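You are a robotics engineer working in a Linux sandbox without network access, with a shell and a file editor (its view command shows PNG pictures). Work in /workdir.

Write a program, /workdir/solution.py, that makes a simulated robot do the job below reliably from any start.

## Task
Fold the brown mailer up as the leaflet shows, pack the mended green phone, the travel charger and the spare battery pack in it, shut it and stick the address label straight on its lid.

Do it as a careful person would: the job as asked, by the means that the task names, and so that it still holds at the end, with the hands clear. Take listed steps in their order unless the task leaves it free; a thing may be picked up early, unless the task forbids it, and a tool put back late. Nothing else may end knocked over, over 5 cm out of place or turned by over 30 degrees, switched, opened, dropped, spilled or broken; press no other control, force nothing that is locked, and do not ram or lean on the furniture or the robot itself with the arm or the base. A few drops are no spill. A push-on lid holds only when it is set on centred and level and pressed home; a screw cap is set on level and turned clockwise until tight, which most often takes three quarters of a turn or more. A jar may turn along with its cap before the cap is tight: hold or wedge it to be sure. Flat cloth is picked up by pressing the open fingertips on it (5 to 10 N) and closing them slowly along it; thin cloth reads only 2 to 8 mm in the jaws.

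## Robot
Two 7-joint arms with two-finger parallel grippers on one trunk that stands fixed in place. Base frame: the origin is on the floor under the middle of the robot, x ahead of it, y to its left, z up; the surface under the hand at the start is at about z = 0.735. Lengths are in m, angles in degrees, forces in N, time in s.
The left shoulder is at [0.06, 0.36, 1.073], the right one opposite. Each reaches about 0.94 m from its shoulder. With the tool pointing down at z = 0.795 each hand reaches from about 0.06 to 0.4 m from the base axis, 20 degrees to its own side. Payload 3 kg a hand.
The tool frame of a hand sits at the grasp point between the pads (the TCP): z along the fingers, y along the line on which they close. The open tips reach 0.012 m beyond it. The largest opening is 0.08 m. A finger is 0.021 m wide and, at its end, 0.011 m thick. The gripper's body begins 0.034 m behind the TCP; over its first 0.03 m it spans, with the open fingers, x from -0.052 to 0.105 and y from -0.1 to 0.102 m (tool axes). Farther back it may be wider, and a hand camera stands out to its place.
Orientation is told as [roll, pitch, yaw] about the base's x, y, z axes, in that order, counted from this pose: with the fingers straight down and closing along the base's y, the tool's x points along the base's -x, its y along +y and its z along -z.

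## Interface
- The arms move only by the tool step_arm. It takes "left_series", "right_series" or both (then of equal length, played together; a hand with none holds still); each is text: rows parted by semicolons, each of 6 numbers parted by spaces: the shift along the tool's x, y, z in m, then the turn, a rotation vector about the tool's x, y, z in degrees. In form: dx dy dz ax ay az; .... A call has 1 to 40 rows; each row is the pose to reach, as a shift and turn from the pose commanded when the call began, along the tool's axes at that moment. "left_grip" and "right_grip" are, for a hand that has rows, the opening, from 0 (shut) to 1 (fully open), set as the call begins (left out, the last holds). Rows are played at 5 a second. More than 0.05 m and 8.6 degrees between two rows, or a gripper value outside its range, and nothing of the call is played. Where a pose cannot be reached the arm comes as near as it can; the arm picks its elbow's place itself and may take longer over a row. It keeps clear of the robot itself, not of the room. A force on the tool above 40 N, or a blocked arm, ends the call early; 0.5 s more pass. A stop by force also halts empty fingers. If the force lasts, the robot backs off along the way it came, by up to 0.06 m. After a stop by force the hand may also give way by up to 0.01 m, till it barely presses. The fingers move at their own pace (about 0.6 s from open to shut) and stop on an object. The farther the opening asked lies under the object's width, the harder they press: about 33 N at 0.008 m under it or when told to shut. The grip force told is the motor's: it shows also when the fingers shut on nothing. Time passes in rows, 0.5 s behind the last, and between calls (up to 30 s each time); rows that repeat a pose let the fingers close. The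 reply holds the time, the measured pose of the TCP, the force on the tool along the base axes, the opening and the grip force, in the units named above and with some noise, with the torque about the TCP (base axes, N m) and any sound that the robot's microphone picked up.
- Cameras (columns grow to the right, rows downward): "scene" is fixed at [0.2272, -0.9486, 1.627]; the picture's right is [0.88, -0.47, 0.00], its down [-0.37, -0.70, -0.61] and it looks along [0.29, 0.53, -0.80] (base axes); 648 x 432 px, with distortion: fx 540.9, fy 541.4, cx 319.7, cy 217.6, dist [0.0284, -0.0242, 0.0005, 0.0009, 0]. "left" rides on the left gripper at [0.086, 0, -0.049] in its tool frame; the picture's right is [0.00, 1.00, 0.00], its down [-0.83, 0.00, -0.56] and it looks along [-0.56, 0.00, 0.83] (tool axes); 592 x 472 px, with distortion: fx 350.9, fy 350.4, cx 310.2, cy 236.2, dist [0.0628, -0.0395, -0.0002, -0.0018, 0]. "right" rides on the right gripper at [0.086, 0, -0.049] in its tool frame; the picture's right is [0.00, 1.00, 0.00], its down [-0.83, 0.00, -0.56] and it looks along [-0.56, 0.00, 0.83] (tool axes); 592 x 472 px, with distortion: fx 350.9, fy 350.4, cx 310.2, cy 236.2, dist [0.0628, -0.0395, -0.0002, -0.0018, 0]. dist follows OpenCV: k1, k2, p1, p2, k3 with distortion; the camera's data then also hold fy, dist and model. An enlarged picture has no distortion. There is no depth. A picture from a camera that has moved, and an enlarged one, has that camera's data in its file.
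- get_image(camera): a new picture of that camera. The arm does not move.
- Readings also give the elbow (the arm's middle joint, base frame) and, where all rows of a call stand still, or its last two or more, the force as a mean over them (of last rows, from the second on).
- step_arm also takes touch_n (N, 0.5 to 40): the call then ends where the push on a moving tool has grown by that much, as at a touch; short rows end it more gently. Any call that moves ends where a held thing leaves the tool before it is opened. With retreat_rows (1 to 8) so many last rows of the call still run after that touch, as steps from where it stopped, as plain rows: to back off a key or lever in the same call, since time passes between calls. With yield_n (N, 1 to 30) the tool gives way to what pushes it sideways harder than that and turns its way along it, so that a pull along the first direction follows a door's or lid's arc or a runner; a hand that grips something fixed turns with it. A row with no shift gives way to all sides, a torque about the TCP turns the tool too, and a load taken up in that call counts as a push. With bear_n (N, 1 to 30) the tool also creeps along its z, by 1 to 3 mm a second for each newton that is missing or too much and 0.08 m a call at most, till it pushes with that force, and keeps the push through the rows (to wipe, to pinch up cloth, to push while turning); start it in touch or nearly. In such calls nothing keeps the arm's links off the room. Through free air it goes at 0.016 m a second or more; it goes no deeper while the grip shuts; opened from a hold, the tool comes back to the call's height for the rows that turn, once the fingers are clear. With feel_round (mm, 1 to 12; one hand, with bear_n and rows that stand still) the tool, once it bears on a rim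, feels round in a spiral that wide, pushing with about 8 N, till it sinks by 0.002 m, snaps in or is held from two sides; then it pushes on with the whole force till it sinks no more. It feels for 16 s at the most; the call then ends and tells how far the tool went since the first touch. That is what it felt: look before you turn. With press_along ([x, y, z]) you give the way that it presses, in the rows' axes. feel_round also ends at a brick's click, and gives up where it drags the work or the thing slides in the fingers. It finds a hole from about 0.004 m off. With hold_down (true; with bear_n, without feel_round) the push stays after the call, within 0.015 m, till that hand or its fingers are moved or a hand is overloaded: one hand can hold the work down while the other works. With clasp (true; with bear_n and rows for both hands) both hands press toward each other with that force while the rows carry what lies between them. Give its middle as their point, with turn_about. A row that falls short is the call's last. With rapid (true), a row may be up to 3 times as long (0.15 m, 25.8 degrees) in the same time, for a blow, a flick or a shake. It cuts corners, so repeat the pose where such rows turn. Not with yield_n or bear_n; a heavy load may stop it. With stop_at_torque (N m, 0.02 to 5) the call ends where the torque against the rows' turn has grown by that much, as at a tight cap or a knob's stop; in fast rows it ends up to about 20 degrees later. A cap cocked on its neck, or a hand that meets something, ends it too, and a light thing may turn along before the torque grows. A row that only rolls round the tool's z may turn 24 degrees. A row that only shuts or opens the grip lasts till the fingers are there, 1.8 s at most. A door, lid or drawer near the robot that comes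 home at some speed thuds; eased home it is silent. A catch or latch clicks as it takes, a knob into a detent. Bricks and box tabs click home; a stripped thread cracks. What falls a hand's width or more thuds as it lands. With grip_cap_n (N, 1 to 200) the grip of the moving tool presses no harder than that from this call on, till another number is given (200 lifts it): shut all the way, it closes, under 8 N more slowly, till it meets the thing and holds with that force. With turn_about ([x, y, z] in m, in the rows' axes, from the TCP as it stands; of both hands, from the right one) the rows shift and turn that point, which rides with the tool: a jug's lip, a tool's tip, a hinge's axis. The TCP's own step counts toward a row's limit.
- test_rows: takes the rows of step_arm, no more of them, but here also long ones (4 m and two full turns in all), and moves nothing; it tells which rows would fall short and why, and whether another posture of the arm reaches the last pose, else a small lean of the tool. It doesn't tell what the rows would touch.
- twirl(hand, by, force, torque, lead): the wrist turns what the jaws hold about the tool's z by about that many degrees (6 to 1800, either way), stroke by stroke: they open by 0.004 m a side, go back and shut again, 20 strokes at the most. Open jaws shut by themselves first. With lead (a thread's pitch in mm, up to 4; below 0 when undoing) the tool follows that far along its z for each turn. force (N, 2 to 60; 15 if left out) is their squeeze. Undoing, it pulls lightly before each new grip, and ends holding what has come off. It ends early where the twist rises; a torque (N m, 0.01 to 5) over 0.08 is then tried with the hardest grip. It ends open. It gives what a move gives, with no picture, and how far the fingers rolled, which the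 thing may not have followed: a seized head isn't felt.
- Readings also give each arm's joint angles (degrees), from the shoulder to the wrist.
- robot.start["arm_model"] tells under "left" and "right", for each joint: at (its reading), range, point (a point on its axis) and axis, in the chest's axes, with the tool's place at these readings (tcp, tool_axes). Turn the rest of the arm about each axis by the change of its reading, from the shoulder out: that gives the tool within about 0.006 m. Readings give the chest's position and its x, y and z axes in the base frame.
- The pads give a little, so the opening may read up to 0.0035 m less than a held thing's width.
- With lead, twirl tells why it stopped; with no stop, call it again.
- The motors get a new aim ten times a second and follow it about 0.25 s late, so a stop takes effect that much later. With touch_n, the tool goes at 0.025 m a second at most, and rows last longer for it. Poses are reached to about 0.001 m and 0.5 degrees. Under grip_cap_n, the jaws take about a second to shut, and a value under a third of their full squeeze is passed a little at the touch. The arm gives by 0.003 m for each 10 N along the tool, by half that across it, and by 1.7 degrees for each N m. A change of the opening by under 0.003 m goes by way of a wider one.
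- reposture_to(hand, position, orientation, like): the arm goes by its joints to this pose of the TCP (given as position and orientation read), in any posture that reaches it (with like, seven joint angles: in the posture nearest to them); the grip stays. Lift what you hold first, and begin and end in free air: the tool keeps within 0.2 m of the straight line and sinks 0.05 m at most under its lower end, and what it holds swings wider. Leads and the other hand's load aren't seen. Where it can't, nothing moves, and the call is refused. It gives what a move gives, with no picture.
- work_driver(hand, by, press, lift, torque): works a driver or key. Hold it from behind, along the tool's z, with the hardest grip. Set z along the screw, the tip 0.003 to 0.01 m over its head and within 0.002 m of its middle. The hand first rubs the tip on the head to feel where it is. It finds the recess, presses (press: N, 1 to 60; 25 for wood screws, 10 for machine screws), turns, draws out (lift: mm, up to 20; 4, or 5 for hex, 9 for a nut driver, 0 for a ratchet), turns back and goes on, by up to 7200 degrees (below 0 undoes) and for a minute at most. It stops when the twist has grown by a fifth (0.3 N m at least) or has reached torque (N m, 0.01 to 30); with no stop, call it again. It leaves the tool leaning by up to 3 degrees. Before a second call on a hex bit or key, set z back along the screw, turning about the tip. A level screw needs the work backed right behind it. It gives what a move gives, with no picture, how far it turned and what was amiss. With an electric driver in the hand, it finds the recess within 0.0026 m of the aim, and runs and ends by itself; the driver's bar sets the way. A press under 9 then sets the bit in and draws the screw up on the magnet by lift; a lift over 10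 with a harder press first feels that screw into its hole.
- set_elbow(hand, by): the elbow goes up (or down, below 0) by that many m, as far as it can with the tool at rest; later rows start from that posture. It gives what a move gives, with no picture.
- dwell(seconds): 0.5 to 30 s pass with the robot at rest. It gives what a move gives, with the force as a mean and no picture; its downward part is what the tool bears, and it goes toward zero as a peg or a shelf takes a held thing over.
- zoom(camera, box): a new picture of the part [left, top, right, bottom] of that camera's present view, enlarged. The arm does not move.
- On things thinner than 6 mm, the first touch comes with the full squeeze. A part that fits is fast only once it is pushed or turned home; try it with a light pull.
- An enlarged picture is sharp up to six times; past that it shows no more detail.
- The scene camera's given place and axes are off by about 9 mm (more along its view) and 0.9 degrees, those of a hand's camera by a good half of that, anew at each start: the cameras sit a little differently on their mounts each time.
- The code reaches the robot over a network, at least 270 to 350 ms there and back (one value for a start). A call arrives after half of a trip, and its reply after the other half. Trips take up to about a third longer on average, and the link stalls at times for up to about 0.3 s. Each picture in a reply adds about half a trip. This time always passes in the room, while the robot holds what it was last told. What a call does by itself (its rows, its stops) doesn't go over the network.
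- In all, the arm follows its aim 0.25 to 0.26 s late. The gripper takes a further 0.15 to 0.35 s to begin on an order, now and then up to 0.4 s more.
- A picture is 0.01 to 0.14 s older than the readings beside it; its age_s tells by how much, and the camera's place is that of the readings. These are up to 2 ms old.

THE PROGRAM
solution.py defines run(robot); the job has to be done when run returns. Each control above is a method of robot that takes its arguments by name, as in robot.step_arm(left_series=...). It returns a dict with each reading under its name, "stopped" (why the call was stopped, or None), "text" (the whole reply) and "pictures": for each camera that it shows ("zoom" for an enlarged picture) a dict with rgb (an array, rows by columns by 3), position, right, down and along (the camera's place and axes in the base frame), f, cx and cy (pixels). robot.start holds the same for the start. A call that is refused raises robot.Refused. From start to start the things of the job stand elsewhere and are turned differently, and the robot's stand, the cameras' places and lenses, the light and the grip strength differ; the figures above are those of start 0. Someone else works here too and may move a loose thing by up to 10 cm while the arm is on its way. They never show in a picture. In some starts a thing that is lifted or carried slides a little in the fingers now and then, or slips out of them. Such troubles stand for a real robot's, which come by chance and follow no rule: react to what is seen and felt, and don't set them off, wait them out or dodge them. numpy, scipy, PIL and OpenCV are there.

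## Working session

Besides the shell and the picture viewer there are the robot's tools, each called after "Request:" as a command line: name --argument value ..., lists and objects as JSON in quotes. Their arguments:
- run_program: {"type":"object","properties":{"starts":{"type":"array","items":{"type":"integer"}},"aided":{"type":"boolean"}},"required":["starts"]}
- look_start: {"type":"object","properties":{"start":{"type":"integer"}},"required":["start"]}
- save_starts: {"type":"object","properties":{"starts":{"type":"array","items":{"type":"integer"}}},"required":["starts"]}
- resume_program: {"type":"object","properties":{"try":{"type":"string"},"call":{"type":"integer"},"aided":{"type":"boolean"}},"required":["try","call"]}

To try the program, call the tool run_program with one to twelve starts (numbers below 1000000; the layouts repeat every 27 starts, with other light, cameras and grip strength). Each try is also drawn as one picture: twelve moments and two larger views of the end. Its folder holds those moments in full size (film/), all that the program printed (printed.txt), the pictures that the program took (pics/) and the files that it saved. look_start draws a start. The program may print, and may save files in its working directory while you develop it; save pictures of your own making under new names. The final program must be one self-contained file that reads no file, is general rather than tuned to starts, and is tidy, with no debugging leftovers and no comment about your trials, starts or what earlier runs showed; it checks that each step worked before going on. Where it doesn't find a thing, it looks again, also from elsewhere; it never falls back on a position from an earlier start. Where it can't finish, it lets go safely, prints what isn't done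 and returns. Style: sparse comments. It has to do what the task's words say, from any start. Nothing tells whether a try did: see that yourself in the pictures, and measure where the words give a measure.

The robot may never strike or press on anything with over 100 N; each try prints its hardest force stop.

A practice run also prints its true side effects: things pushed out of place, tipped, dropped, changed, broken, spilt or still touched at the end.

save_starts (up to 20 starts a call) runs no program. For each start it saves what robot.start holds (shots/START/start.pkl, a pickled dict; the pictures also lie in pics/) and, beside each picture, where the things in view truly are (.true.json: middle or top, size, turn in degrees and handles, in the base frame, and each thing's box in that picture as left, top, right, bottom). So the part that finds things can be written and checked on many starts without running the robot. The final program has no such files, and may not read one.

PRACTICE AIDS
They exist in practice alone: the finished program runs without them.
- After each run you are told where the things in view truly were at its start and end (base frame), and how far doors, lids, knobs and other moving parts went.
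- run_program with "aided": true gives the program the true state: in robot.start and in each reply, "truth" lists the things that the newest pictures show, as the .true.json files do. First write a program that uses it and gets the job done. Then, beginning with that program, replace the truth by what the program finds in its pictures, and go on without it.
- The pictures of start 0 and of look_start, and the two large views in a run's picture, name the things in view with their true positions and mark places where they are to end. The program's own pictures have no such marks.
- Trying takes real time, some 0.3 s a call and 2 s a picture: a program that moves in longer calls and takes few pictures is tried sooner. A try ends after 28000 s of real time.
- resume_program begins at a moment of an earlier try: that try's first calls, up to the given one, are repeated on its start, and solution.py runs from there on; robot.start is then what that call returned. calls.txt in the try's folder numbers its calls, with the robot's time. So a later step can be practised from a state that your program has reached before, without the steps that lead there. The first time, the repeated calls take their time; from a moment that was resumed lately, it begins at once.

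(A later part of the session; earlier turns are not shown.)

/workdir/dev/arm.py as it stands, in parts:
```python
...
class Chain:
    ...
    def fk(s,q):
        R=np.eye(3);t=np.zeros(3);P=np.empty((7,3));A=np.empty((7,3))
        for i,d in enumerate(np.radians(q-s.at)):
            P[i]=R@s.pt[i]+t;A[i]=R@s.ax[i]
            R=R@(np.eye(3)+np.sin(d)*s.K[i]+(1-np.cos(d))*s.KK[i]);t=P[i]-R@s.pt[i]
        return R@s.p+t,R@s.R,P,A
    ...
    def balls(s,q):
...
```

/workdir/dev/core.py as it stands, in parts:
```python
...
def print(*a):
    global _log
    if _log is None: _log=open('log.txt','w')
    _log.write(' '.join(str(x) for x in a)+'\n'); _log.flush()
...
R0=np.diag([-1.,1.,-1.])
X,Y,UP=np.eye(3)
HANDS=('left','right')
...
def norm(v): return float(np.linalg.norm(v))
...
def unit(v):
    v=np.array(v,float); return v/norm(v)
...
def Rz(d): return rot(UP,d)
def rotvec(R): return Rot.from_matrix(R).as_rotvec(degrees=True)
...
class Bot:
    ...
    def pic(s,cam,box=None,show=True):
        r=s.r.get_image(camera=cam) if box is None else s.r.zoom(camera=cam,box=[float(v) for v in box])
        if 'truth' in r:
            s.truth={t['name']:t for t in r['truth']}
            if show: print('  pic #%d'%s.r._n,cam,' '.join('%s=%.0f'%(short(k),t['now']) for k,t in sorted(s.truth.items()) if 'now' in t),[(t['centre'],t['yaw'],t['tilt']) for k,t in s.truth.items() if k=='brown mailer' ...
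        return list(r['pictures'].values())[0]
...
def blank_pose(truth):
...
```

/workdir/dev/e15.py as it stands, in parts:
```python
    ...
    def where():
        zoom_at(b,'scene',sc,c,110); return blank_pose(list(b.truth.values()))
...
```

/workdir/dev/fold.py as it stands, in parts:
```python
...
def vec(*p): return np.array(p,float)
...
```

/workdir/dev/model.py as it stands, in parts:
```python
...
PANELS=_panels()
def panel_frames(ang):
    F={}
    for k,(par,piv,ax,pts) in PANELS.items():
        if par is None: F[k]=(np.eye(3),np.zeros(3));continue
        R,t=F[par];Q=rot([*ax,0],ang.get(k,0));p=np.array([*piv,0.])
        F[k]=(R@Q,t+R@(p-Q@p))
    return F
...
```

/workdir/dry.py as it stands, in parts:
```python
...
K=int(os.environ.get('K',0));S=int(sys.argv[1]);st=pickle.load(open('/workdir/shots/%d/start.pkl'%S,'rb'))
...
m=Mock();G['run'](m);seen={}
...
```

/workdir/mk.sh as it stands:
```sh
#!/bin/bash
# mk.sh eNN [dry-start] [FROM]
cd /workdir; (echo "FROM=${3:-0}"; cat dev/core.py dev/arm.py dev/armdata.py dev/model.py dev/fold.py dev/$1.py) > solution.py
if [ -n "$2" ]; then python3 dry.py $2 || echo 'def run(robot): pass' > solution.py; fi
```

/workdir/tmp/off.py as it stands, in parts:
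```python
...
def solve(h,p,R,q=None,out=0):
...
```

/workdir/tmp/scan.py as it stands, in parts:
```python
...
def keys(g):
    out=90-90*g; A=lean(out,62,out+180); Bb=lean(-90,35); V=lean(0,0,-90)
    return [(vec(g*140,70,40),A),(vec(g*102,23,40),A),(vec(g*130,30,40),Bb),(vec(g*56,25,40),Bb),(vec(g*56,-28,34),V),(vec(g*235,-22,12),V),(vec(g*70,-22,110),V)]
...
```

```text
truly, at the end (base frame, m): brown mailer middle [0.678, -0.366, 0.739], turned 87.0 degrees; mended green phone middle [0.539, -0.695, 0.743], turned 30.0 degrees; brown mailer inside top [0.674, -0.366, 0.74], turned 87.0 degrees; travel charger middle [0.416, -0.724, 0.745], turned -125.0 degrees; spare battery pack middle [0.649, -0.767, 0.743], turned 9.0 degrees; address label middle [0.516, 0.013, 0.81], turned -87.0 degrees; brown mailer back wall middle [0.596, -0.362, 0.738], turned to 0.0 degrees (shut 90.0, open 0.0); brown mailer left back ear middle [0.592, -0.474, 0.739], turned to 0.2 degrees (shut 90.0, open 0.0); brown mailer left outer wall middle [0.672, -0.49, 0.739], turned to 0.2 degrees (shut 90.0, open 0.0); brown mailer lid middle [0.516, -0.358, 0.739], turned to 0.0 degrees (shut 90.0, open 0.0); brown mailer left wall top middle [0.67, -0.524, 0.739], turned to 0.0 degrees (shut 90.0, open 0.0); brown mailer left lid wing middle [0.511, -0.462, 0.739], turned to 0.1 degrees (shut 90.0, open 0.0); brown mailer front wall middle [0.76, -0.37, 0.739], turned to 0.2 degrees (shut 90.0, open 0.0); brown mailer left front ear middle [0.753, -0.483, 0.739], turned to 0.1 degrees (shut 90.0, open 0.0); brown mailer left inner wall middle [0.668, -0.557, 0.739], turned to 0.0 degrees (shut 90.0, open 0.0); brown mailer right back ear middle [0.604, -0.249, 0.739], turned to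 0.1 degrees (shut 90.0, open 0.0)
truly, parts that move: brown mailer left lid wing turns from 90 (shut) to 0 (open) degrees: 0 at the start, 0 to 0.1 on the way, 0.1 at the end; brown mailer tuck flap turns from 90 (shut) to 0 (open) degrees: -0 at the start, -0 to -0 on the way, 0 at the end; brown mailer lid turns from 90 (shut) to 0 (open) degrees: -0 at the start, -0.1 to -0 on the way, 0 at the end; brown mailer left back ear turns from 90 (shut) to 0 (open) degrees: 0 at the start, 0 to 0.2 on the way, 0.2 at the end; brown mailer back wall turns from 90 (shut) to 0 (open) degrees: -0 at the start, -0 to -0 on the way, 0 at the end; brown mailer right inner wall turns from 90 (shut) to 0 (open) degrees: -0 at the start, -0 to -0 on the way, -0 at the end; brown mailer right lid wing turns from 90 (shut) to 0 (open) degrees: 0 at the start, 0 to 0.1 on the way, 0.1 at the end; brown mailer right back ear turns from 90 (shut) to 0 (open) degrees: 0 at the start, 0 to 0.1 on the way, 0.1 at the end

start 13: the program ran to its end; ended at 49 s after 30 calls; force stops 0; side effects: none; picture: runs/090_start13/film.png
truly, at the start (base frame, m): brown mailer middle [0.616, -0.436, 0.739], turned -90.0 degrees; mended green phone middle [0.527, -0.579, 0.747], turned -12.0 degrees; brown mailer inside top [0.62, -0.436, 0.74], turned -90.0 degrees; travel charger middle [0.693, -0.676, 0.745], turned -65.0 degrees; spare battery pack middle [0.606, -0.667, 0.746], turned 0.0 degrees; address label middle [0.623, 0.015, 0.81], turned -90.0 degrees; brown mailer right front ear middle [0.535, -0.548, 0.739], turned to -1.4 degrees (shut 90.0, open 0.0); coin motor middle [0.217, -0.68, 0.745], turned -180.0 degrees; brown mailer front wall middle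 [0.535, -0.436, 0.739], turned to -0.0 degrees (shut 90.0, open 0.0); main board middle [0.157, -0.618, 0.745], turned -180.0 degrees; brown mailer right outer wall middle [0.616, -0.56, 0.739], turned to -0.9 degrees (shut 90.0, open 0.0); charging board middle [0.167, -0.68, 0.745], turned -180.0 degrees; brown mailer right wall top middle [0.616, -0.594, 0.738], turned to -0.4 degrees (shut 90.0, open 0.0); brown mailer right inner wall middle [0.615, -0.627, 0.737], turned to -0.3 degrees (shut 90.0, open 0.0); label feeder middle [0.666, 0.015, 0.772], turned -90.0 degrees; brown mailer left inner wall middle [0.617, -0.245, 0.739], turned to 0.0 degrees (shut 90.0, open 0.0)
truly, at the end (base frame, m): brown mailer middle [0.616, -0.436, 0.739], turned -90.0 degrees; mended green phone middle [0.527, -0.579, 0.747], turned -12.0 degrees; brown mailer inside top [0.62, -0.436, 0.74], turned -90.0 degrees; travel charger middle [0.693, -0.676, 0.745], turned -65.0 degrees; spare battery pack middle [0.606, -0.667, 0.746], turned 0.0 degrees; address label middle [0.623, 0.015, 0.81], turned -90.0 degrees; label feeder middle [0.666, 0.015, 0.772], turned -90.0 degrees; thumb nut middle [0.615, 0.155, 0.744], turned 90.0 degrees; thumb nut middle [0.54, 0.155, 0.744], turned 90.0 degrees; thumb nut middle [0.54, 0.225, 0.744], turned 90.0 degrees; pressure plate middle [0.755, 0.17, 0.749], turned -90.0 degrees; thumb nut middle [0.615, 0.225, 0.744], turned 90.0 degrees; screen press base middle [0.577, 0.35, 0.774], turned -90.0 degrees; brown mailer left inner wall middle [0.617, -0.245, 0.739], turned to 0.0 degrees (shut 90.0, open 0.0); brown mailer left wall top middle [0.617, -0.278, 0.739], turned to 0.0 degrees (shut 90.0, open 0.0); yellow rubber pad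 middle [0.755, 0.26, 0.747], turned -90.0 degrees
truly, parts that move: brown mailer right front ear turns from 90 (shut) to 0 (open) degrees: -1.4 at the start, -1.4 to -1.4 on the way, -1.4 at the end; brown mailer front wall turns from 90 (shut) to 0 (open) degrees: -0 at the start, -0 to -0 on the way, -0 at the end; brown mailer right outer wall turns from 90 (shut) to 0 (open) degrees: -0.9 at the start, -0.9 to -0.9 on the way, -0.9 at the end; brown mailer right wall top turns from 90 (shut) to 0 (open) degrees: -0.4 at the start, -0.4 to -0.4 on the way, -0.4 at the end; brown mailer right inner wall turns from 90 (shut) to 0 (open) degrees: -0.3 at the start, -0.3 to -0.3 on the way, -0.3 at the end; brown mailer left inner wall turns from 90 (shut) to 0 (open) degrees: 0 at the start, 0 to 0 on the way, 0 at the end; brown mailer left front ear turns from 90 (shut) to 0 (open) degrees: -0 at the start, -0 to -0 on the way, -0 at the end; brown mailer left outer wall turns from 90 (shut) to 0 (open) degrees: 0 at the start, 0 to 0 on the way, 0 at the end

start 15: the program ran to its end; ended at 49 s after 30 calls; force stops 0; side effects: none; picture: runs/090_start15/film.png
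truly, at the start (base frame, m): brown mailer middle [0.504, -0.378, 0.738], turned -69.0 degrees; mended green phone middle [0.439, -0.641, 0.743], turned -89.0 degrees; brown mailer inside top [0.508, -0.376, 0.74], turned -69.0 degrees; travel charger middle [0.737, -0.673, 0.745], turned -80.0 degrees; spare battery pack middle [0.579, -0.725, 0.743], turned 26.0 degrees; address label middle [0.529, -0.034, 0.81], turned -87.0 degrees; label feeder middle [0.572, -0.032, 0.772], turned -87.0 degrees; brown mailer left inner wall middle [0.435, -0.2, 0.738], turned to -0.0 degrees (shut 90.0, open 0.0); brown mailer front wall middle [0.428, -0.407, 0.738], turned to 0.0 degrees (shut 90.0, open 0.0); brown mailer left wall top middle [0.447, -0.231, 0.738], turned to -0.0 degrees (shut 90.0, open 0.0); brown mailer left front ear middle [0.388, -0.302, 0.738], turned to -0.0 degrees (shut 90.0, open 0.0); brown mailer left back ear middle [0.538, -0.243, 0.738], turned to 0.0 degrees (shut 90.0, open 0.0); brown mailer right front ear middle [0.471, -0.512, 0.738], turned to -0.0 degrees (shut 90.0, open 0.0); brown mailer left outer wall middle [0.459, -0.262, 0.738], turned to -0.0 degrees (shut 90.0, open 0.0); brown mailer left lid wing middle [0.618, -0.221, 0.738], turned to 0.0 degrees (shut 90.0, open 0.0); thumb nut middle [0.44, 0.105, 0.744], turned 90.0 degrees
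truly, at the end (base frame, m): brown mailer middle [0.504, -0.378, 0.738], turned -69.0 degrees; mended green phone middle [0.439, -0.641, 0.743], turned -89.0 degrees; brown mailer inside top [0.508, -0.376, 0.74], turned -69.0 degrees; travel charger middle [0.737, -0.673, 0.745], turned -80.0 degrees; spare battery pack middle [0.579, -0.725, 0.743], turned 26.0 degrees; address label middle [0.529, -0.034, 0.81], turned -87.0 degrees; label feeder middle [0.572, -0.032, 0.772], turned -87.0 degrees; thumb nut middle [0.515, 0.105, 0.744], turned 90.0 degrees; screen press base middle [0.477, 0.3, 0.774], turned -90.0 degrees; thumb nut middle [0.44, 0.105, 0.744], turned 90.0 degrees; thumb nut middle [0.44, 0.175, 0.744], turned 90.0 degrees; thumb nut middle [0.515, 0.175, 0.744], turned 90.0 degrees; brown mailer left inner wall middle [0.435, -0.2, 0.738], turned to -0.0 degrees (shut 90.0, open 0.0); pressure plate middle [0.655, 0.12, 0.749], turned -90.0 degrees; brown mailer left wall top middle [0.447, -0.231, 0.738], turned to -0.0 degrees (shut 90.0, open 0.0); brown mailer left back ear middle [0.538, -0.243, 0.738], turned to 0.0 degrees (shut 90.0, open 0.0)
truly, parts that move: brown mailer left inner wall turns from 90 (shut) to 0 (open) degrees: -0 at the start, -0 to -0 on the way, -0 at the end; brown mailer front wall turns from 90 (shut) to 0 (open) degrees: 0 at the start, 0 to 0 on the way, 0 at the end; brown mailer left wall top turns from 90 (shut) to 0 (open) degrees: -0 at the start, -0 to -0 on the way, -0 at the end; brown mailer left front ear turns from 90 (shut) to 0 (open) degrees: -0 at the start, -0 to -0 on the way, -0 at the end; brown mailer left back ear turns from 90 (shut) to 0 (open) degrees: 0 at the start, 0 to 0 on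 the way, 0 at the end; brown mailer right front ear turns from 90 (shut) to 0 (open) degrees: -0 at the start, -0 to -0 on the way, -0 at the end; brown mailer left outer wall turns from 90 (shut) to 0 (open) degrees: -0 at the start, -0 to -0 on the way, -0 at the end; brown mailer left lid wing turns from 90 (shut) to 0 (open) degrees: 0 at the start, 0 to 0 on the way, 0 at the end

start 18: the program ran to its end; ended at 70 s after 45 calls; force stops 0; side effects: none; picture: runs/090_start18/film.png
truly, at the start (base frame, m): brown mailer middle [0.565, -0.447, 0.739], turned -166.0 degrees; mended green phone middle [0.563, -0.793, 0.743], turned -168.0 degrees; brown mailer inside top [0.566, -0.451, 0.74], turned -166.0 degrees; travel charger middle [0.433, -0.67, 0.745], turned -5.0 degrees; spare battery pack middle [0.664, -0.697, 0.747], turned 81.0 degrees; address label middle [0.533, -0.032, 0.81], turned -90.0 degrees; label feeder middle [0.576, -0.032, 0.772], turned -90.0 degrees; thumb nut middle [0.515, 0.105, 0.744], turned 90.0 degrees; pressure plate middle [0.655, 0.12, 0.749], turned -90.0 degrees; thumb nut middle [0.44, 0.105, 0.744], turned 90.0 degrees; coin motor middle [0.117, -0.73, 0.745], turned -180.0 degrees; earpiece middle [0.117, -0.79, 0.745], turned -180.0 degrees; thumb nut middle [0.515, 0.175, 0.744], turned 90.0 degrees; charging board middle [0.067, -0.73, 0.745], turned -180.0 degrees; yellow rubber pad middle [0.655, 0.21, 0.747], turned -90.0 degrees; orange battery middle [0.042, -0.875, 0.746], turned -180.0 degrees
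truly, at the end (base frame, m): brown mailer middle [0.541, -0.435, 0.739], turned -165.0 degrees; mended green phone middle [0.563, -0.793, 0.743], turned -168.0 degrees; brown mailer inside top [0.542, -0.439, 0.74], turned -165.0 degrees; travel charger middle [0.433, -0.67, 0.745], turned -5.0 degrees; address label middle [0.533, -0.032, 0.81], turned -90.0 degrees; brown mailer left back ear middle [0.67, -0.484, 0.739], turned to -0.0 degrees (shut 90.0, open 0.0); brown mailer left outer wall middle [0.661, -0.403, 0.739], turned to 0.0 degrees (shut 90.0, open 0.0); brown mailer left wall top middle [0.694, -0.395, 0.739], turned to 0.1 degrees (shut 90.0, open 0.0); brown mailer back wall middle [0.562, -0.515, 0.739], turned to 0.1 degrees (shut 90.0, open 0.0); brown mailer left inner wall middle [0.725, -0.386, 0.739], turned to 0.1 degrees (shut 90.0, open 0.0); brown mailer left lid wing middle [0.683, -0.566, 0.739], turned to 0.0 degrees (shut 90.0, open 0.0); brown mailer left front ear middle [0.629, -0.328, 0.739], turned to 0.1 degrees (shut 90.0, open 0.0); brown mailer lid middle [0.582, -0.592, 0.739], turned to -0.2 degrees (shut 90.0, open 0.0); brown mailer front wall middle [0.52, -0.356, 0.739], turned to 0.0 degrees (shut 90.0, open 0.0); brown mailer right back ear middle [0.453, -0.542, 0.739], turned to 0.0 degrees (shut 90.0, open 0.0); brown mailer tuck flap middle [0.602, -0.666, 0.738], turned to -1.4 degrees (shut 90.0, open 0.0)
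truly, parts that move: brown mailer front wall turns from 90 (shut) to 0 (open) degrees: 0 at the start, 0 to 0 on the way, 0 at the end; brown mailer right front ear turns from 90 (shut) to 0 (open) degrees: 0 at the start, 0 to 0 on the way, 0 at the end; brown mailer right outer wall turns from 90 (shut) to 0 (open) degrees: 0.1 at the start, 0.1 to 0.1 on the way, 0.1 at the end; brown mailer right back ear turns from 90 (shut) to 0 (open) degrees: -0 at the start, -0 to -0 on the way, 0 at the end; brown mailer right wall top turns from 90 (shut) to 0 (open) degrees: 0 at the start, 0 to 0 on the way, 0 at the end; brown mailer right inner wall turns from 90 (shut) to 0 (open) degrees: 0 at the start, 0 to 0 on the way, 0 at the end; brown mailer back wall turns from 90 (shut) to 0 (open) degrees: -0 at the start, -0 to 0.2 on the way, 0.1 at the end; brown mailer right lid wing turns from 90 (shut) to 0 (open) degrees: -0 at the start, -0 to 0.1 on the way, 0.1 at the end

start 19: the program ran to its end; ended at 50 s after 30 calls; force stops 0; side effects: none; picture: runs/090_start19/film.png
truly, at the start (base frame, m): brown mailer middle [0.616, -0.397, 0.739], turned 175.0 degrees; mended green phone middle [0.484, -0.778, 0.743], turned 152.0 degrees; brown mailer inside top [0.616, -0.401, 0.74], turned 175.0 degrees; travel charger middle [0.627, -0.685, 0.745], turned -84.0 degrees; spare battery pack middle [0.576, -0.643, 0.748], turned 84.0 degrees; address label middle [0.569, -0.029, 0.81], turned -92.0 degrees; label feeder middle [0.612, -0.031, 0.772], turned -92.0 degrees; thumb nut middle [0.49, 0.105, 0.744], turned 90.0 degrees; thumb nut middle [0.565, 0.105, 0.744], turned 90.0 degrees; thumb nut middle [0.49, 0.175, 0.744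], turned 90.0 degrees; thumb nut middle [0.565, 0.175, 0.744], turned 90.0 degrees; brown mailer right front ear middle [0.511, -0.307, 0.739], turned to -0.0 degrees (shut 90.0, open 0.0); brown mailer right lid wing middle [0.499, -0.55, 0.739], turned to 0.0 degrees (shut 90.0, open 0.0); pressure plate middle [0.705, 0.12, 0.749], turned -90.0 degrees; brown mailer right back ear middle [0.498, -0.468, 0.739], turned to -0.0 degrees (shut 90.0, open 0.0); brown mailer right inner wall middle [0.426, -0.381, 0.739], turned to -0.0 degrees (shut 90.0, open 0.0)
truly, at the end (base frame, m): brown mailer middle [0.616, -0.397, 0.739], turned 175.0 degrees; mended green phone middle [0.484, -0.778, 0.743], turned 152.0 degrees; brown mailer inside top [0.616, -0.401, 0.74], turned 175.0 degrees; travel charger middle [0.627, -0.685, 0.745], turned -84.0 degrees; spare battery pack middle [0.576, -0.643, 0.748], turned 84.0 degrees; address label middle [0.569, -0.029, 0.81], turned -92.0 degrees; label feeder middle [0.612, -0.031, 0.772], turned -92.0 degrees; thumb nut middle [0.565, 0.105, 0.744], turned 90.0 degrees; thumb nut middle [0.49, 0.105, 0.744], turned 90.0 degrees; thumb nut middle [0.49, 0.175, 0.744], turned 90.0 degrees; screen press base middle [0.527, 0.3, 0.774], turned -90.0 degrees; pressure plate middle [0.705, 0.12, 0.749], turned -90.0 degrees; thumb nut middle [0.565, 0.175, 0.744], turned 90.0 degrees; brown mailer right front ear middle [0.511, -0.307, 0.739], turned to -0.0 degrees (shut 90.0, open 0.0); cross bar middle [0.525, 0.463, 0.741], turned -90.0 degrees; brown mailer front wall middle [0.623, -0.315, 0.739], turned to 0.0 degrees (shut 90.0, open 0.0)
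truly, parts that move: brown mailer right front ear turns from 90 (shut) to 0 (open) degrees: -0 at the start, -0 to -0 on the way, -0 at the end; brown mailer right lid wing turns from 90 (shut) to 0 (open) degrees: 0 at the start, 0 to 0 on the way, 0 at the end; brown mailer right back ear turns from 90 (shut) to 0 (open) degrees: -0 at the start, -0 to -0 on the way, -0 at the end; brown mailer right inner wall turns from 90 (shut) to 0 (open) degrees: -0 at the start, -0 to -0 on the way, -0 at the end; brown mailer right wall top turns from 90 (shut) to 0 (open) degrees: -0 at the start, -0 to -0 on the way, -0 at the end; brown mailer right outer wall turns from 90 (shut) to 0 (open) degrees: -0 at the start, -0 to -0 on the way, -0 at the end; brown mailer back wall turns from 90 (shut) to 0 (open) degrees: -0 at the start, -0 to -0 on the way, -0 at the end; brown mailer lid turns from 90 (shut) to 0 (open) degrees: -0.3 at the start, -0.3 to -0.3 on the way, -0.3 at the end
```

```bash
cd /workdir; tail -n 14 runs/090_start11/log.txt | cut -c1-170; python3 - <<'E'
import cv2,glob,numpy as np
ims=[]
for s in (11,5):
    fs=sorted(glob.glob('runs/090_start%d/pics/*zoom.png'%s))[:2]
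    ims+=[cv2.resize(cv2.imread(f),(480,320)) for f in fs]
cv2.imwrite('tmp/m.png',np.vstack([np.hstack(ims[:2]),np.hstack(ims[2:])]))
E
```

```text
#37 t=62 r [-126.2  169.8   12.2] err [ 0.7 -0.4  0.3] 0.0 F [ 0.1  0.  -0.1] w 74.1 g 593 
#38 t=63 r [-128.2  170.1   10.8] err [-1.2 -0.1 -0.1] 0.1 F [ 0.1 -0.3  0.5] w 74.1 g 595 
>> open  ([0.661, -0.39, 0.738], 86.0, 0)
#40 t=66 r [-128.4  170.1   10.8] err [-1.4 -0.1 -0.1] 0.0 F [-0.2  0.2  0. ] w 0.0 g 595 
>> shut  ([0.677, -0.371, 0.739], 87.0, 0)
#42 t=68 r [-128.1  169.4   13.9] err [-1.1 -0.8  0. ] 0.0 F [-0.2  0.4 -0.4] w 0.0 g 593 
#43 t=77 r [-32.6   0.7  15.9] err [0.1 0.6 1.9] 0.4 F [-0.6 -1.1 -0.5] w 0.0 g 524 
#44 t=78 r [-22.6  34.9  14.7] err [-0.7 -0.1  0.7] 0.4 F [-0.3 -0.   0.1] w 0.0 g 514 
goal [ 484.  -250.   738.5]
>> carried  ([0.678, -0.37, 0.739], 87.0, 0)
#46 t=80 r [-126.1  171.3   13.6] err [-0.1  0.7  1.6] 0.4 F [0.9 0.6 3.6] w 0.0 g 515 
#47 t=82 r [-126.2  170.8   13.6] err [-0.2  0.2  1.6] 0.3 F [1.1 1.3 3.3] w 72.1 g 515 
#48 t=84 r [-124.3  171.5   94.2] err [1.7 0.9 2.2] 0.3 F [-0.6 -0.6  0.3] w 72.3 g 498 
>> left  ([0.678, -0.366, 0.739], 87.0, 0)
```

View /workdir/tmp/m.png

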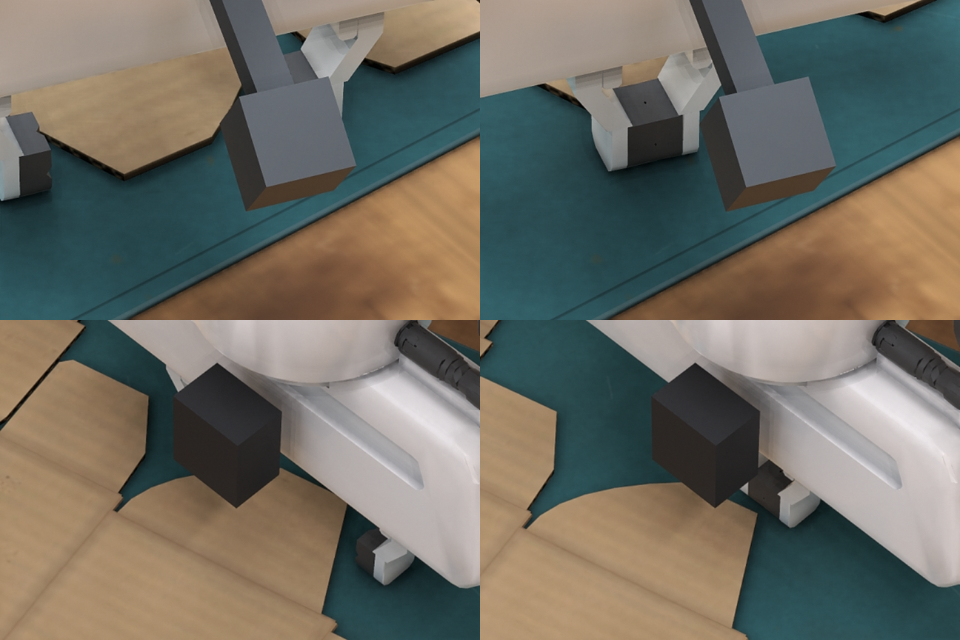

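```bash
cd /workdir; mkdir -p data; for d in runs/090_*; do cp $d/data.pkl data/s${d##*start}.pkl; done; python3 - <<'E'
import pickle,cv2,numpy as np
ims=[]
for s in (6,13,18):
    st,out=pickle.load(open('data/s%d.pkl'%s,'rb')); print([o['tag'][:6] for o in out],out[0]['pic'].keys())
    sel=[out[0],out[2],out[5]]+[o for o in out if o['tag'] in('travel charger','label')]
    ims.append(np.hstack([cv2.resize(o['pic']['rgb'][...,::-1],(340,271),interpolation=cv2.INTER_AREA) for o in sel]))
cv2.imwrite('tmp/m.png',np.vstack(ims))
E
```

```text
['first', 'first', 'cal', 'cal', 'cal', 'items', 'items', 'mended', 'travel', 'spare ', 'label'] dict_keys(['position', 'right', 'down', 'along', 'f', 'cx', 'cy', 'fy', 'dist', 'model', 'age_s', 'rgb'])
['first', 'first', 'cal', 'cal', 'cal', 'items', 'items', 'mended', 'travel', 'spare ', 'label'] dict_keys(['position', 'right', 'down', 'along', 'f', 'cx', 'cy', 'fy', 'dist', 'model', 'age_s', 'rgb'])
['first', 'first', 'cal', 'cal', 'cal', 'items', 'items', 'mended', 'travel', 'spare ', 'label'] dict_keys(['position', 'right', 'down', 'along', 'f', 'cx', 'cy', 'fy', 'dist', 'model', 'age_s', 'rgb'])
```

View /workdir/tmp/m.png

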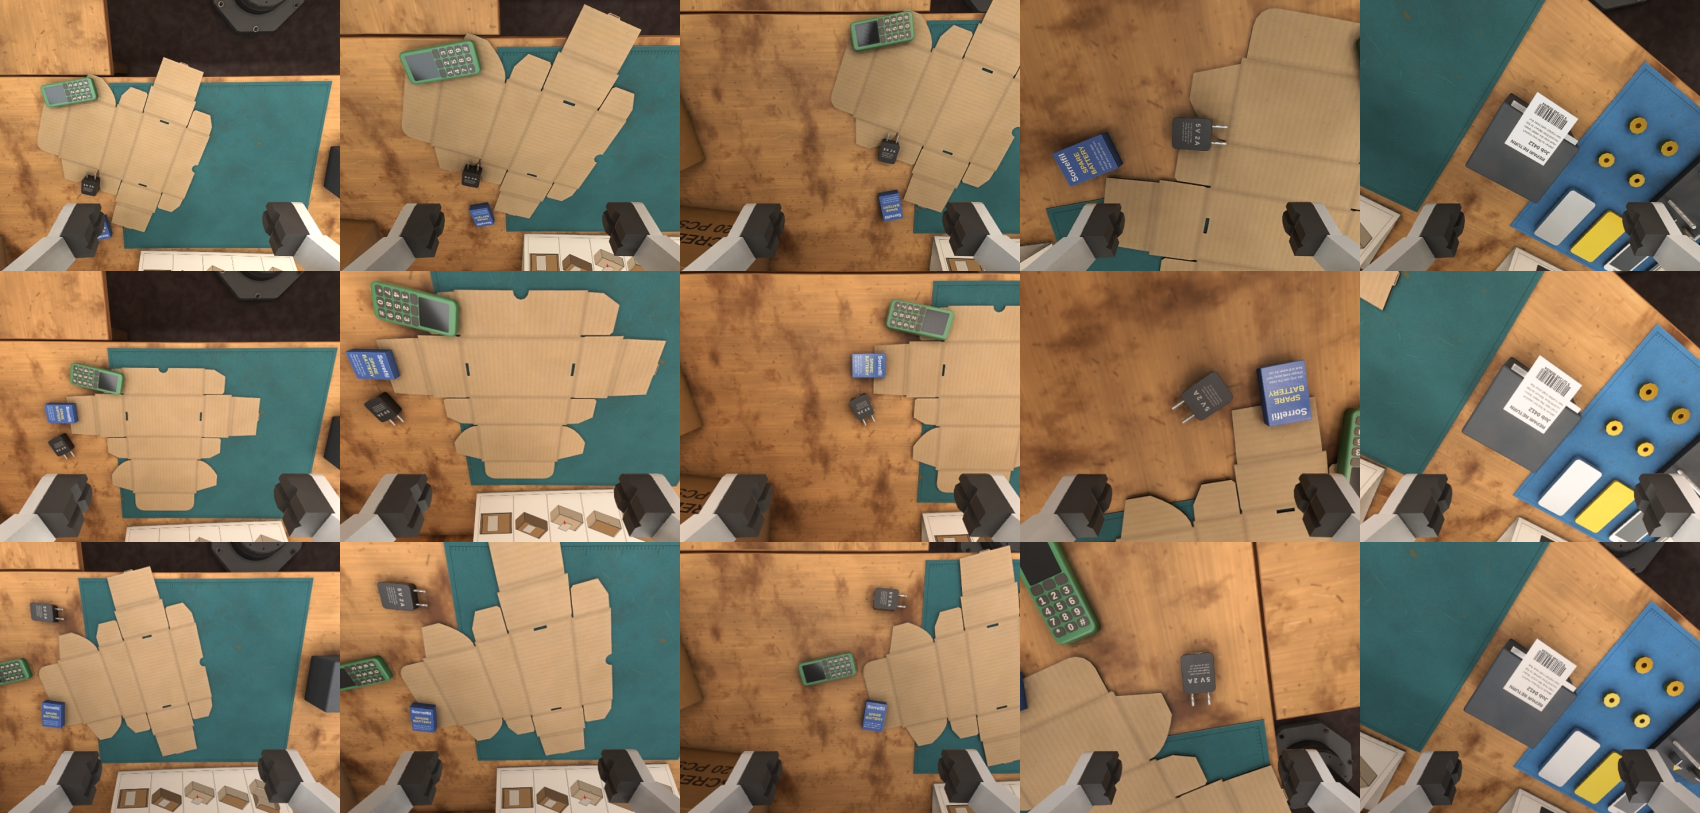

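```bash
cd /workdir; cat > dev/eyes.py <<'E'
def chart():
    """Which panel lies at each millimetre of the flat blank, and points along every panel's rim."""
    owner=np.full((600,600),-1,np.int16); rim=[]
    for i,(_,_,_,outline) in enumerate(PANELS.values()):
        pts=np.array(outline); cv2.fillPoly(owner,[np.int32((pts+300)*16)],i,shift=4)
        turn=np.sign(cv2.contourArea(np.float32(pts),True))
        for a,b in zip(pts,np.roll(pts,-1,0)):
            n=int(norm(b-a)/6+.3); d=unit(b-a)
            rim+=[(i,*(a+(b-a)*(k+.5)/n),d[1]*turn,-d[0]*turn) for k in range(n)]
    return owner,np.array(rim)
OWNER,RIM=chart()
class Shot:
    """A picture without distortion, with the balls that stand for the arms in front of it."""
    def __init__(s,camera,pic,balls):
        s.camera=camera; s.C=np.array(pic['position'])*1000; s.R=np.array([pic['right'],pic['down'],pic['along']])
        s.K=np.array([[pic['f'],0,pic['cx']],[0,pic.get('fy') or pic['f'],pic['cy']],[0,0,1]])
        rgb=np.float32(pic['rgb'])/255; s.size=rgb.shape[1::-1]
        if pic.get('dist') is not None:
            rgb=cv2.remap(rgb,*cv2.initUndistortRectifyMap(s.K,np.array(pic['dist'],float),None,s.K,s.size,cv2.CV_32FC1),cv2.INTER_LINEAR,borderMode=cv2.BORDER_REPLICATE)
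        s.rgb=cv2.GaussianBlur(rgb,(0,0),.7); s.balls=balls[np.linalg.norm(balls[:,:3]-s.C,axis=1)>balls[:,3]+45]
    def pose(s,state):
        fix=np.array([state.get((s.camera,i),0.) for i in range(6)])
        return s.C+fix[3:]@s.R,Rot.from_rotvec(fix[:3],degrees=True).as_matrix()@s.R
    def project(s,P,state):
        C,R=s.pose(state); q=(P-C)@(s.K@R).T
        return q[...,:2]/np.maximum(q[...,2:],1)
    def inside(s,uv,margin=6): return ((uv>margin)&(uv<np.array(s.size)-margin)).all(-1)
    def sees(s,P,state):
        C=s.pose(state)[0]; ray=P-C; far=np.linalg.norm(ray,axis=-1,keepdims=True); to=s.balls[:,:3]-C
        t=np.clip(ray/far@to.T,0,far)
        return s.inside(s.project(P,state))&((to**2).sum(1)-2*t*(ray/far@to.T)+t*t>(s.balls[:,3]+4)**2).all(-1)
    def sample(s,uv): return cv2.remap(s.rgb,np.float32(uv),None,cv2.INTER_LINEAR,borderMode=cv2.BORDER_REPLICATE)
    def top_view(s,G,state):
        """The colours at a grid of points, and which of these are in sight."""
        seen=cv2.resize(np.uint8(s.sees(G[::3,::3],state)),G.shape[1::-1],interpolation=cv2.INTER_NEAREST)
        return s.sample(s.project(G,state)),seen>0
def grid(centre,half,step):
    a,b=[np.arange(-v,v+step/2,step) for v in half]
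    return np.stack(np.broadcast_arrays(centre[0]+a[:,None],centre[1]+b,float(centre[2])),-1)
def warmth(rgb):
    """1 on card and wood, -1 on the mat, about 0 on what is grey."""
    r,g,b=np.moveaxis(rgb,-1,0)
    return np.clip((r-(g+b)/2)/(r+g+b+.05)/.11,-1,1)
def placed(state):
    M=Rz(state['yaw']); c=vec(state['x'],state['y'],CARD+state.get('z',0))
    F=panel_frames(state).values()
    return M@np.array([R for R,t in F]),np.array([t for R,t in F])@M.T+c
def first_hit(C,P,Rs,ts):
    """The panel that each ray from C through P meets first, and where (1 is at P)."""
    o=np.einsum('kji,kj->ki',Rs,C-ts)[:,None]; d=(P-C)@Rs
    t=-(o[...,2]-1.5*np.sign(o[...,2]))/np.where(np.abs(d[...,2])<1e-6,1e-6,d[...,2])
    ij=np.clip(o[...,:2]+t[...,None]*d[...,:2]+300.5,0,599).astype(int)
    t=np.where((OWNER[ij[...,1],ij[...,0]]==np.arange(len(Rs))[:,None])&(t>0),t,9)
    return np.where(t.min(0)<9,t.argmin(0),-1),t.min(0)
class Edges:
    """The mailer's edges as a picture should show them."""
    def __init__(s,shot,state,skip=()):
        Rs,ts=placed(state); C=shot.pose(state)[0]; k=RIM[:,0].astype(int); R=Rs[k]; s.shot=shot
        out=(R[:,:,:2]@RIM[:,3:,None])[...,0]; face=R[:,:,2]; along=np.cross(face,out)
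        P=(R[:,:,:2]@RIM[:,1:3,None])[...,0]+ts[k]; ray=(P-C)/np.linalg.norm(P-C,axis=1,keepdims=True)
        n=np.cross(along,ray); length=np.linalg.norm(n,axis=1); n*=(np.sign((n*out).sum(1))/(length+1e-9))[:,None]
        side=1.5*np.sign((n*face).sum(1)); P=P+face*side[:,None]; far=np.linalg.norm(P-C,axis=1)
        front=first_hit(C,P-n,Rs,ts); behind,t=first_hit(C,P+n*3.5,Rs,ts); depth=(t-1)*far
        keep=(length>.3)&((front[0]==k)|((front[1]-1)*far>-5))&(depth>7)&shot.sees(P,state)&~np.isin(k,skip)
        s.k=k[keep]; s.local=np.c_[RIM[:,1:3],side][keep]; s.P=P[keep]; s.n=n[keep]; s.free=behind[keep]<0
        s.uv=shot.project(s.P,state); s.step=shot.project(s.P+s.n,state)-s.uv
    def shifts(s,state,frames):
        """How many millimetres each edge point lies farther out in another state."""
        P=(frames[0][s.k]@s.local[...,None])[...,0]+frames[1][s.k]
        return ((s.shot.project(P,state)-s.uv)*s.step).sum(1)/(s.step**2).sum(1)
    def evidence(s,t):
        """How much like the card's edge the picture looks at the offsets t."""
        if not len(s.k): return np.zeros((0,len(t)))
        pixel=1/np.linalg.norm(s.step,axis=1); w=np.maximum(pixel,.6)[:,None]
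        a,b=[s.shot.sample(s.uv[:,None]+s.step[:,None]*(t+d)[...,None]) for d in(-w,w)]
        e=np.linalg.norm(a-b,axis=2)/(np.linalg.norm(a+b,axis=2)/2+.15)
        return e/(e+.12)+.25*np.where(s.free[:,None],warmth(a)-warmth(b),0)*np.minimum(1,e*4)
def refine(shots,state,loose,reach=(8,4,2,1),skip=()):
    """Fits the values named in loose (each with its spread) to the edges in the pictures."""
    start=dict(state); state=dict(state); keys=list(loose); spread=np.array([loose[k] for k in keys],float)
    for sigma in reach:
        t=np.linspace(-2.5,2.5,41)*sigma; J=[]; found=[]; weight=[]
        tries=[{**state,k:state.get(k,0)+.05} for k in keys]; tries=[(v,placed(v)) for v in tries]
        for shot in shots:
            E=Edges(shot,state,skip); e=E.evidence(t); best=(e*np.exp(-t**2/sigma**2/8)).argmax(1)
            w=np.maximum(e-e[np.arange(len(e)),best,None]*.7,0)*(np.abs(t-t[best,None])<max(1.5,sigma/3))+1e-9
            found.append(w@t/w.sum(1)); weight.append(np.maximum(e[np.arange(len(e)),best]-.2,0)**2)
            J.append(np.array([E.shifts(*v)/.05 for v in tries]).T)
        J,found,weight=np.vstack(J),np.hstack(found),np.hstack(weight)
        off=np.array([state.get(k,0)-start.get(k,0) for k in keys]); d=off*0
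        for scale in(3,2,1,.6,.5):
            w=weight/(1+((found-J@d)/scale/sigma)**2)**2/sigma
            d=np.linalg.solve(J.T@(J*w[:,None])+np.diag(spread**-2),J.T@(w*found)-off/spread**2)
        state.update({k:state.get(k,0)+v for k,v in zip(keys,d)})
    return state
def support(shots,state,panels=None,skip=()):
    """The share of the edges in sight that the pictures bear out, and their number."""
    good=[]
    for shot in shots:
        E=Edges(shot,state,skip); e=E.evidence(np.linspace(-1.5,1.5,5))
        good+=list(e.max(1)[np.isin(E.k,panels) if panels else slice(None)]>.42)
    return (float(np.mean(good)) if good else 0.),len(good)
def search(shots,state,reach,turn,step=8):
    """Tries the mailer's outline all over a square and a range of turns."""
    shifts=np.float32(grid((0,0,0),(reach,reach),step).reshape(-1,1,3)); best=[]
    warm=[cv2.GaussianBlur(warmth(shot.rgb),(0,0),2*shot.K[0,0]/norm(shot.C-vec(state['x'],state['y'],CARD))) for shot in shots]
    for yaw in state['yaw']+np.arange(-turn,turn+1,4):
        guess={**state,'yaw':yaw}; score=np.zeros(len(shifts))
        for shot,image in zip(shots,warm):
            E=Edges(shot,guess); P,n=E.P[E.free][::2],E.n[E.free][::2]
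            if not len(P): continue
            a,b=[np.float32(shot.project(shifts+P+n*d,state)) for d in(-step*.8,step*.8)]
            score+=((cv2.remap(image,a,None,cv2.INTER_LINEAR)-cv2.remap(image,b,None,cv2.INTER_LINEAR))*shot.inside(a)*shot.inside(b)).sum(1)
        dx,dy,_=shifts[score.argmax(),0]; best.append((score.max(),{**guess,'x':state['x']+dx,'y':state['y']+dy}))
    return max(best,key=lambda v:v[0])[1]
E
cat >> dev/arm.py <<'E'
def shadow(chain,q,width):
    """Balls that cover all that an arm can hide from a camera."""
    p,R,P,A=chain.fk(q)
    fingers=np.array([(0,g*(width/2+y),z,r) for g in(-1,1) for y,z,r in((6,4,11),(9,-8,13),(16,-22,15),(20,-34,16))])
    upper=[np.r_[P[1]+(P[3]-P[1])*k,75] for k in(0,.25,.5,.75)]+[np.r_[P[1]-UP*d,85] for d in(100,200,300)]
    return np.vstack([chain.balls(q),np.c_[p+fingers[:,:3]@R.T,fingers[:,3]],upper])
E
sed -i 's/^X,Y,UP=np.eye(3)/X,Y,UP=np.eye(3)\nTABLE,CARD=735.,738.5\ndef vec(*p): return np.array(p,float)/' dev/core.py; sed -i '/^def vec(\*p)/d' dev/fold.py; sed -i 's/dev\/model.py dev\/fold.py/dev\/model.py dev\/eyes.py dev\/fold.py/' mk.sh
cat > tmp/v1.py <<'E'
import pickle,sys,numpy as np,time,cv2
G={};exec(open('/workdir/solution.py').read(),G);globals().update({k:v for k,v in G.items() if k not in('print','__builtins__')})
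def load(s):
    st,out=pickle.load(open('/workdir/data/s%d.pkl'%s,'rb')); ch={h:Chain(st['arm_model'][h],np.array(st['chest position'])) for h in HANDS}; T={}
    for o in out:
        o['shot']=Shot(o['cam'],o['pic'],np.vstack([shadow(ch[h],o['q'][h],o['w'][h]) for h in HANDS])); T.update({t['name']:t for t in o['truth']})
    return st,out,T
def draw(shot,state,k=2):
    im=cv2.resize(np.uint8(shot.rgb[...,::-1]*255),None,fx=k,fy=k); E=Edges(shot,state); e=E.evidence(np.linspace(-1.5,1.5,5)).max(1) if len(E.k) else []
    for uv,g in zip(E.uv,e): cv2.circle(im,tuple(np.int32(((uv+.5)*k-.5)*8)),10,(0,255,0) if g>.42 else(0,0,255),-1,shift=3)
    return im
S=[0,1,2,4,5,6,10,11,13,15,18,19]
if __name__=='__main__':
  for s in S:
    st,out,T=load(s); c,M=blank_pose(list(T.values())); yaw=rotvec(M)[2]; t0=time.time()
    first=out[0]['shot']; cal=[o['shot'] for o in out if o['tag']=='cal']; sc=[o['shot'] for o in out if o['cam']=='scene']
    a=search([first],dict(x=560,y=-410,yaw=0),190,178,10); t1=time.time(); a=refine([first],a,dict(x=20,y=20,yaw=5))
    cam=lambda n,r,t:{(n,i):r if i<3 else t for i in range(6)}
    b=refine([first]+cal,a,dict(x=20,y=20,yaw=5,**{}) |cam('right',.5,5),(8,6,4,2,1,1))
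    z=refine([first]+cal,b,dict(x=20,y=20,yaw=5,z=5)|cam('right',.5,5),(2,1,1))
    e=lambda v:np.array([v['x']-c[0],v['y']-c[1],(v['yaw']-yaw+180)%360-180])
    print(s,e(a),np.round(e(b),2).tolist(),'z %.1f'%z['z'],np.array([b['right',i] for i in range(6)]),['%.2f'%support([k],b)[0] for k in [first]+cal],'%.1f %.1f'%(t1-t0,time.time()-t1))
    if s==6: cv2.imwrite('/workdir/tmp/m.png',draw(cal[1],b))
E
./mk.sh e0; cd tmp; python3 v1.py
```

```text
0 [ 0.8 -2.6  0.3] [0.46, 1.87, 0.01] z 1.4 [-0.1 -0.1 -0.3  3.9  0.7 -2.5] ['0.97', '0.97', '0.97', '0.98'] 8.6 0.8
1 [-5.3 -9.9  0.1] [-1.07, -1.25, 0.12] z -1.4 [-0.1 -0.6  0.   4.2  5.8  4. ] ['1.00', '0.96', '0.97', '1.00'] 7.5 0.8
2 [-3.5  4.2  0.6] [0.63, 2.43, -0.01] z 0.7 [ 0.2  0.1 -0.2  0.4  2.4  7.4] ['0.90', '0.88', '0.90', '0.96'] 7.1 0.7
4 [ 6.8 -7.8 -0.8] [1.85, -1.55, -0.05] z 1.3 [-0.4  0.2  0.2  4.6 -0.3  8.4] ['1.00', '1.00', '1.00', '1.00'] 7.0 0.7
5 [ 1.6  1.3 -0.3] [1.73, 0.55, -0.11] z 1.6 [ 0.1 -0.2  0.2 -1.5 -1.1  2.1] ['1.00', '1.00', '1.00', '1.00'] 6.9 0.7
6 [-2.6  5.8  0.4] [1.3, 1.83, -0.18] z 2.6 [ 0.5  0.2 -0.6 -0.9 -1.   1.6] ['0.91', '0.88', '0.90', '0.94'] 7.2 0.7
10 [ 3.  -2.8  0.2] [-1.4, -1.16, 0.07] z 0.2 [-0.2 -0.1 -0.2 -0.5 -1.5 -4. ] ['1.00', '1.00', '1.00', '1.00'] 6.9 0.8
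11 [2.6 7.8 0.4] [-0.41, 1.26, 0.06] z 1.3 [ 0.1  0.1  0.1 -1.2 -2.3  8.2] ['0.97', '0.96', '0.96', '0.98'] 7.3 0.7
13 [-11.5   9.9  -1. ] [1.22, 2.12, -0.29] z 2.0 [ 0.9  0.2 -0.2 -1.4  3.4 15.2] ['0.96', '0.94', '0.96', '0.96'] 7.4 0.7
15 [-2.8 -7.8 -0. ] [-0.56, -0.85, 0.07] z 0.9 [-0.1 -0.3 -0.1  4.7  1.8  4. ] ['1.00', '1.00', '1.00', '1.00'] 7.7 0.7
18 [ 5.3 -1.5  0.3] [1.34, -0.92, 0.06] z 3.0 [-0.2 -0.2 -0.3  0.  -2.3  0.1] ['0.94', '0.95', '0.95', '0.95'] 7.6 0.7
19 [7.8 1.9 0.1] [-0.3, -1.86, -0.13] z 3.6 [-0.3  0.4 -0.1  0.8 -5.  -0.6] ['0.94', '0.94', '0.94', '0.95'] 6.9 0.8
```

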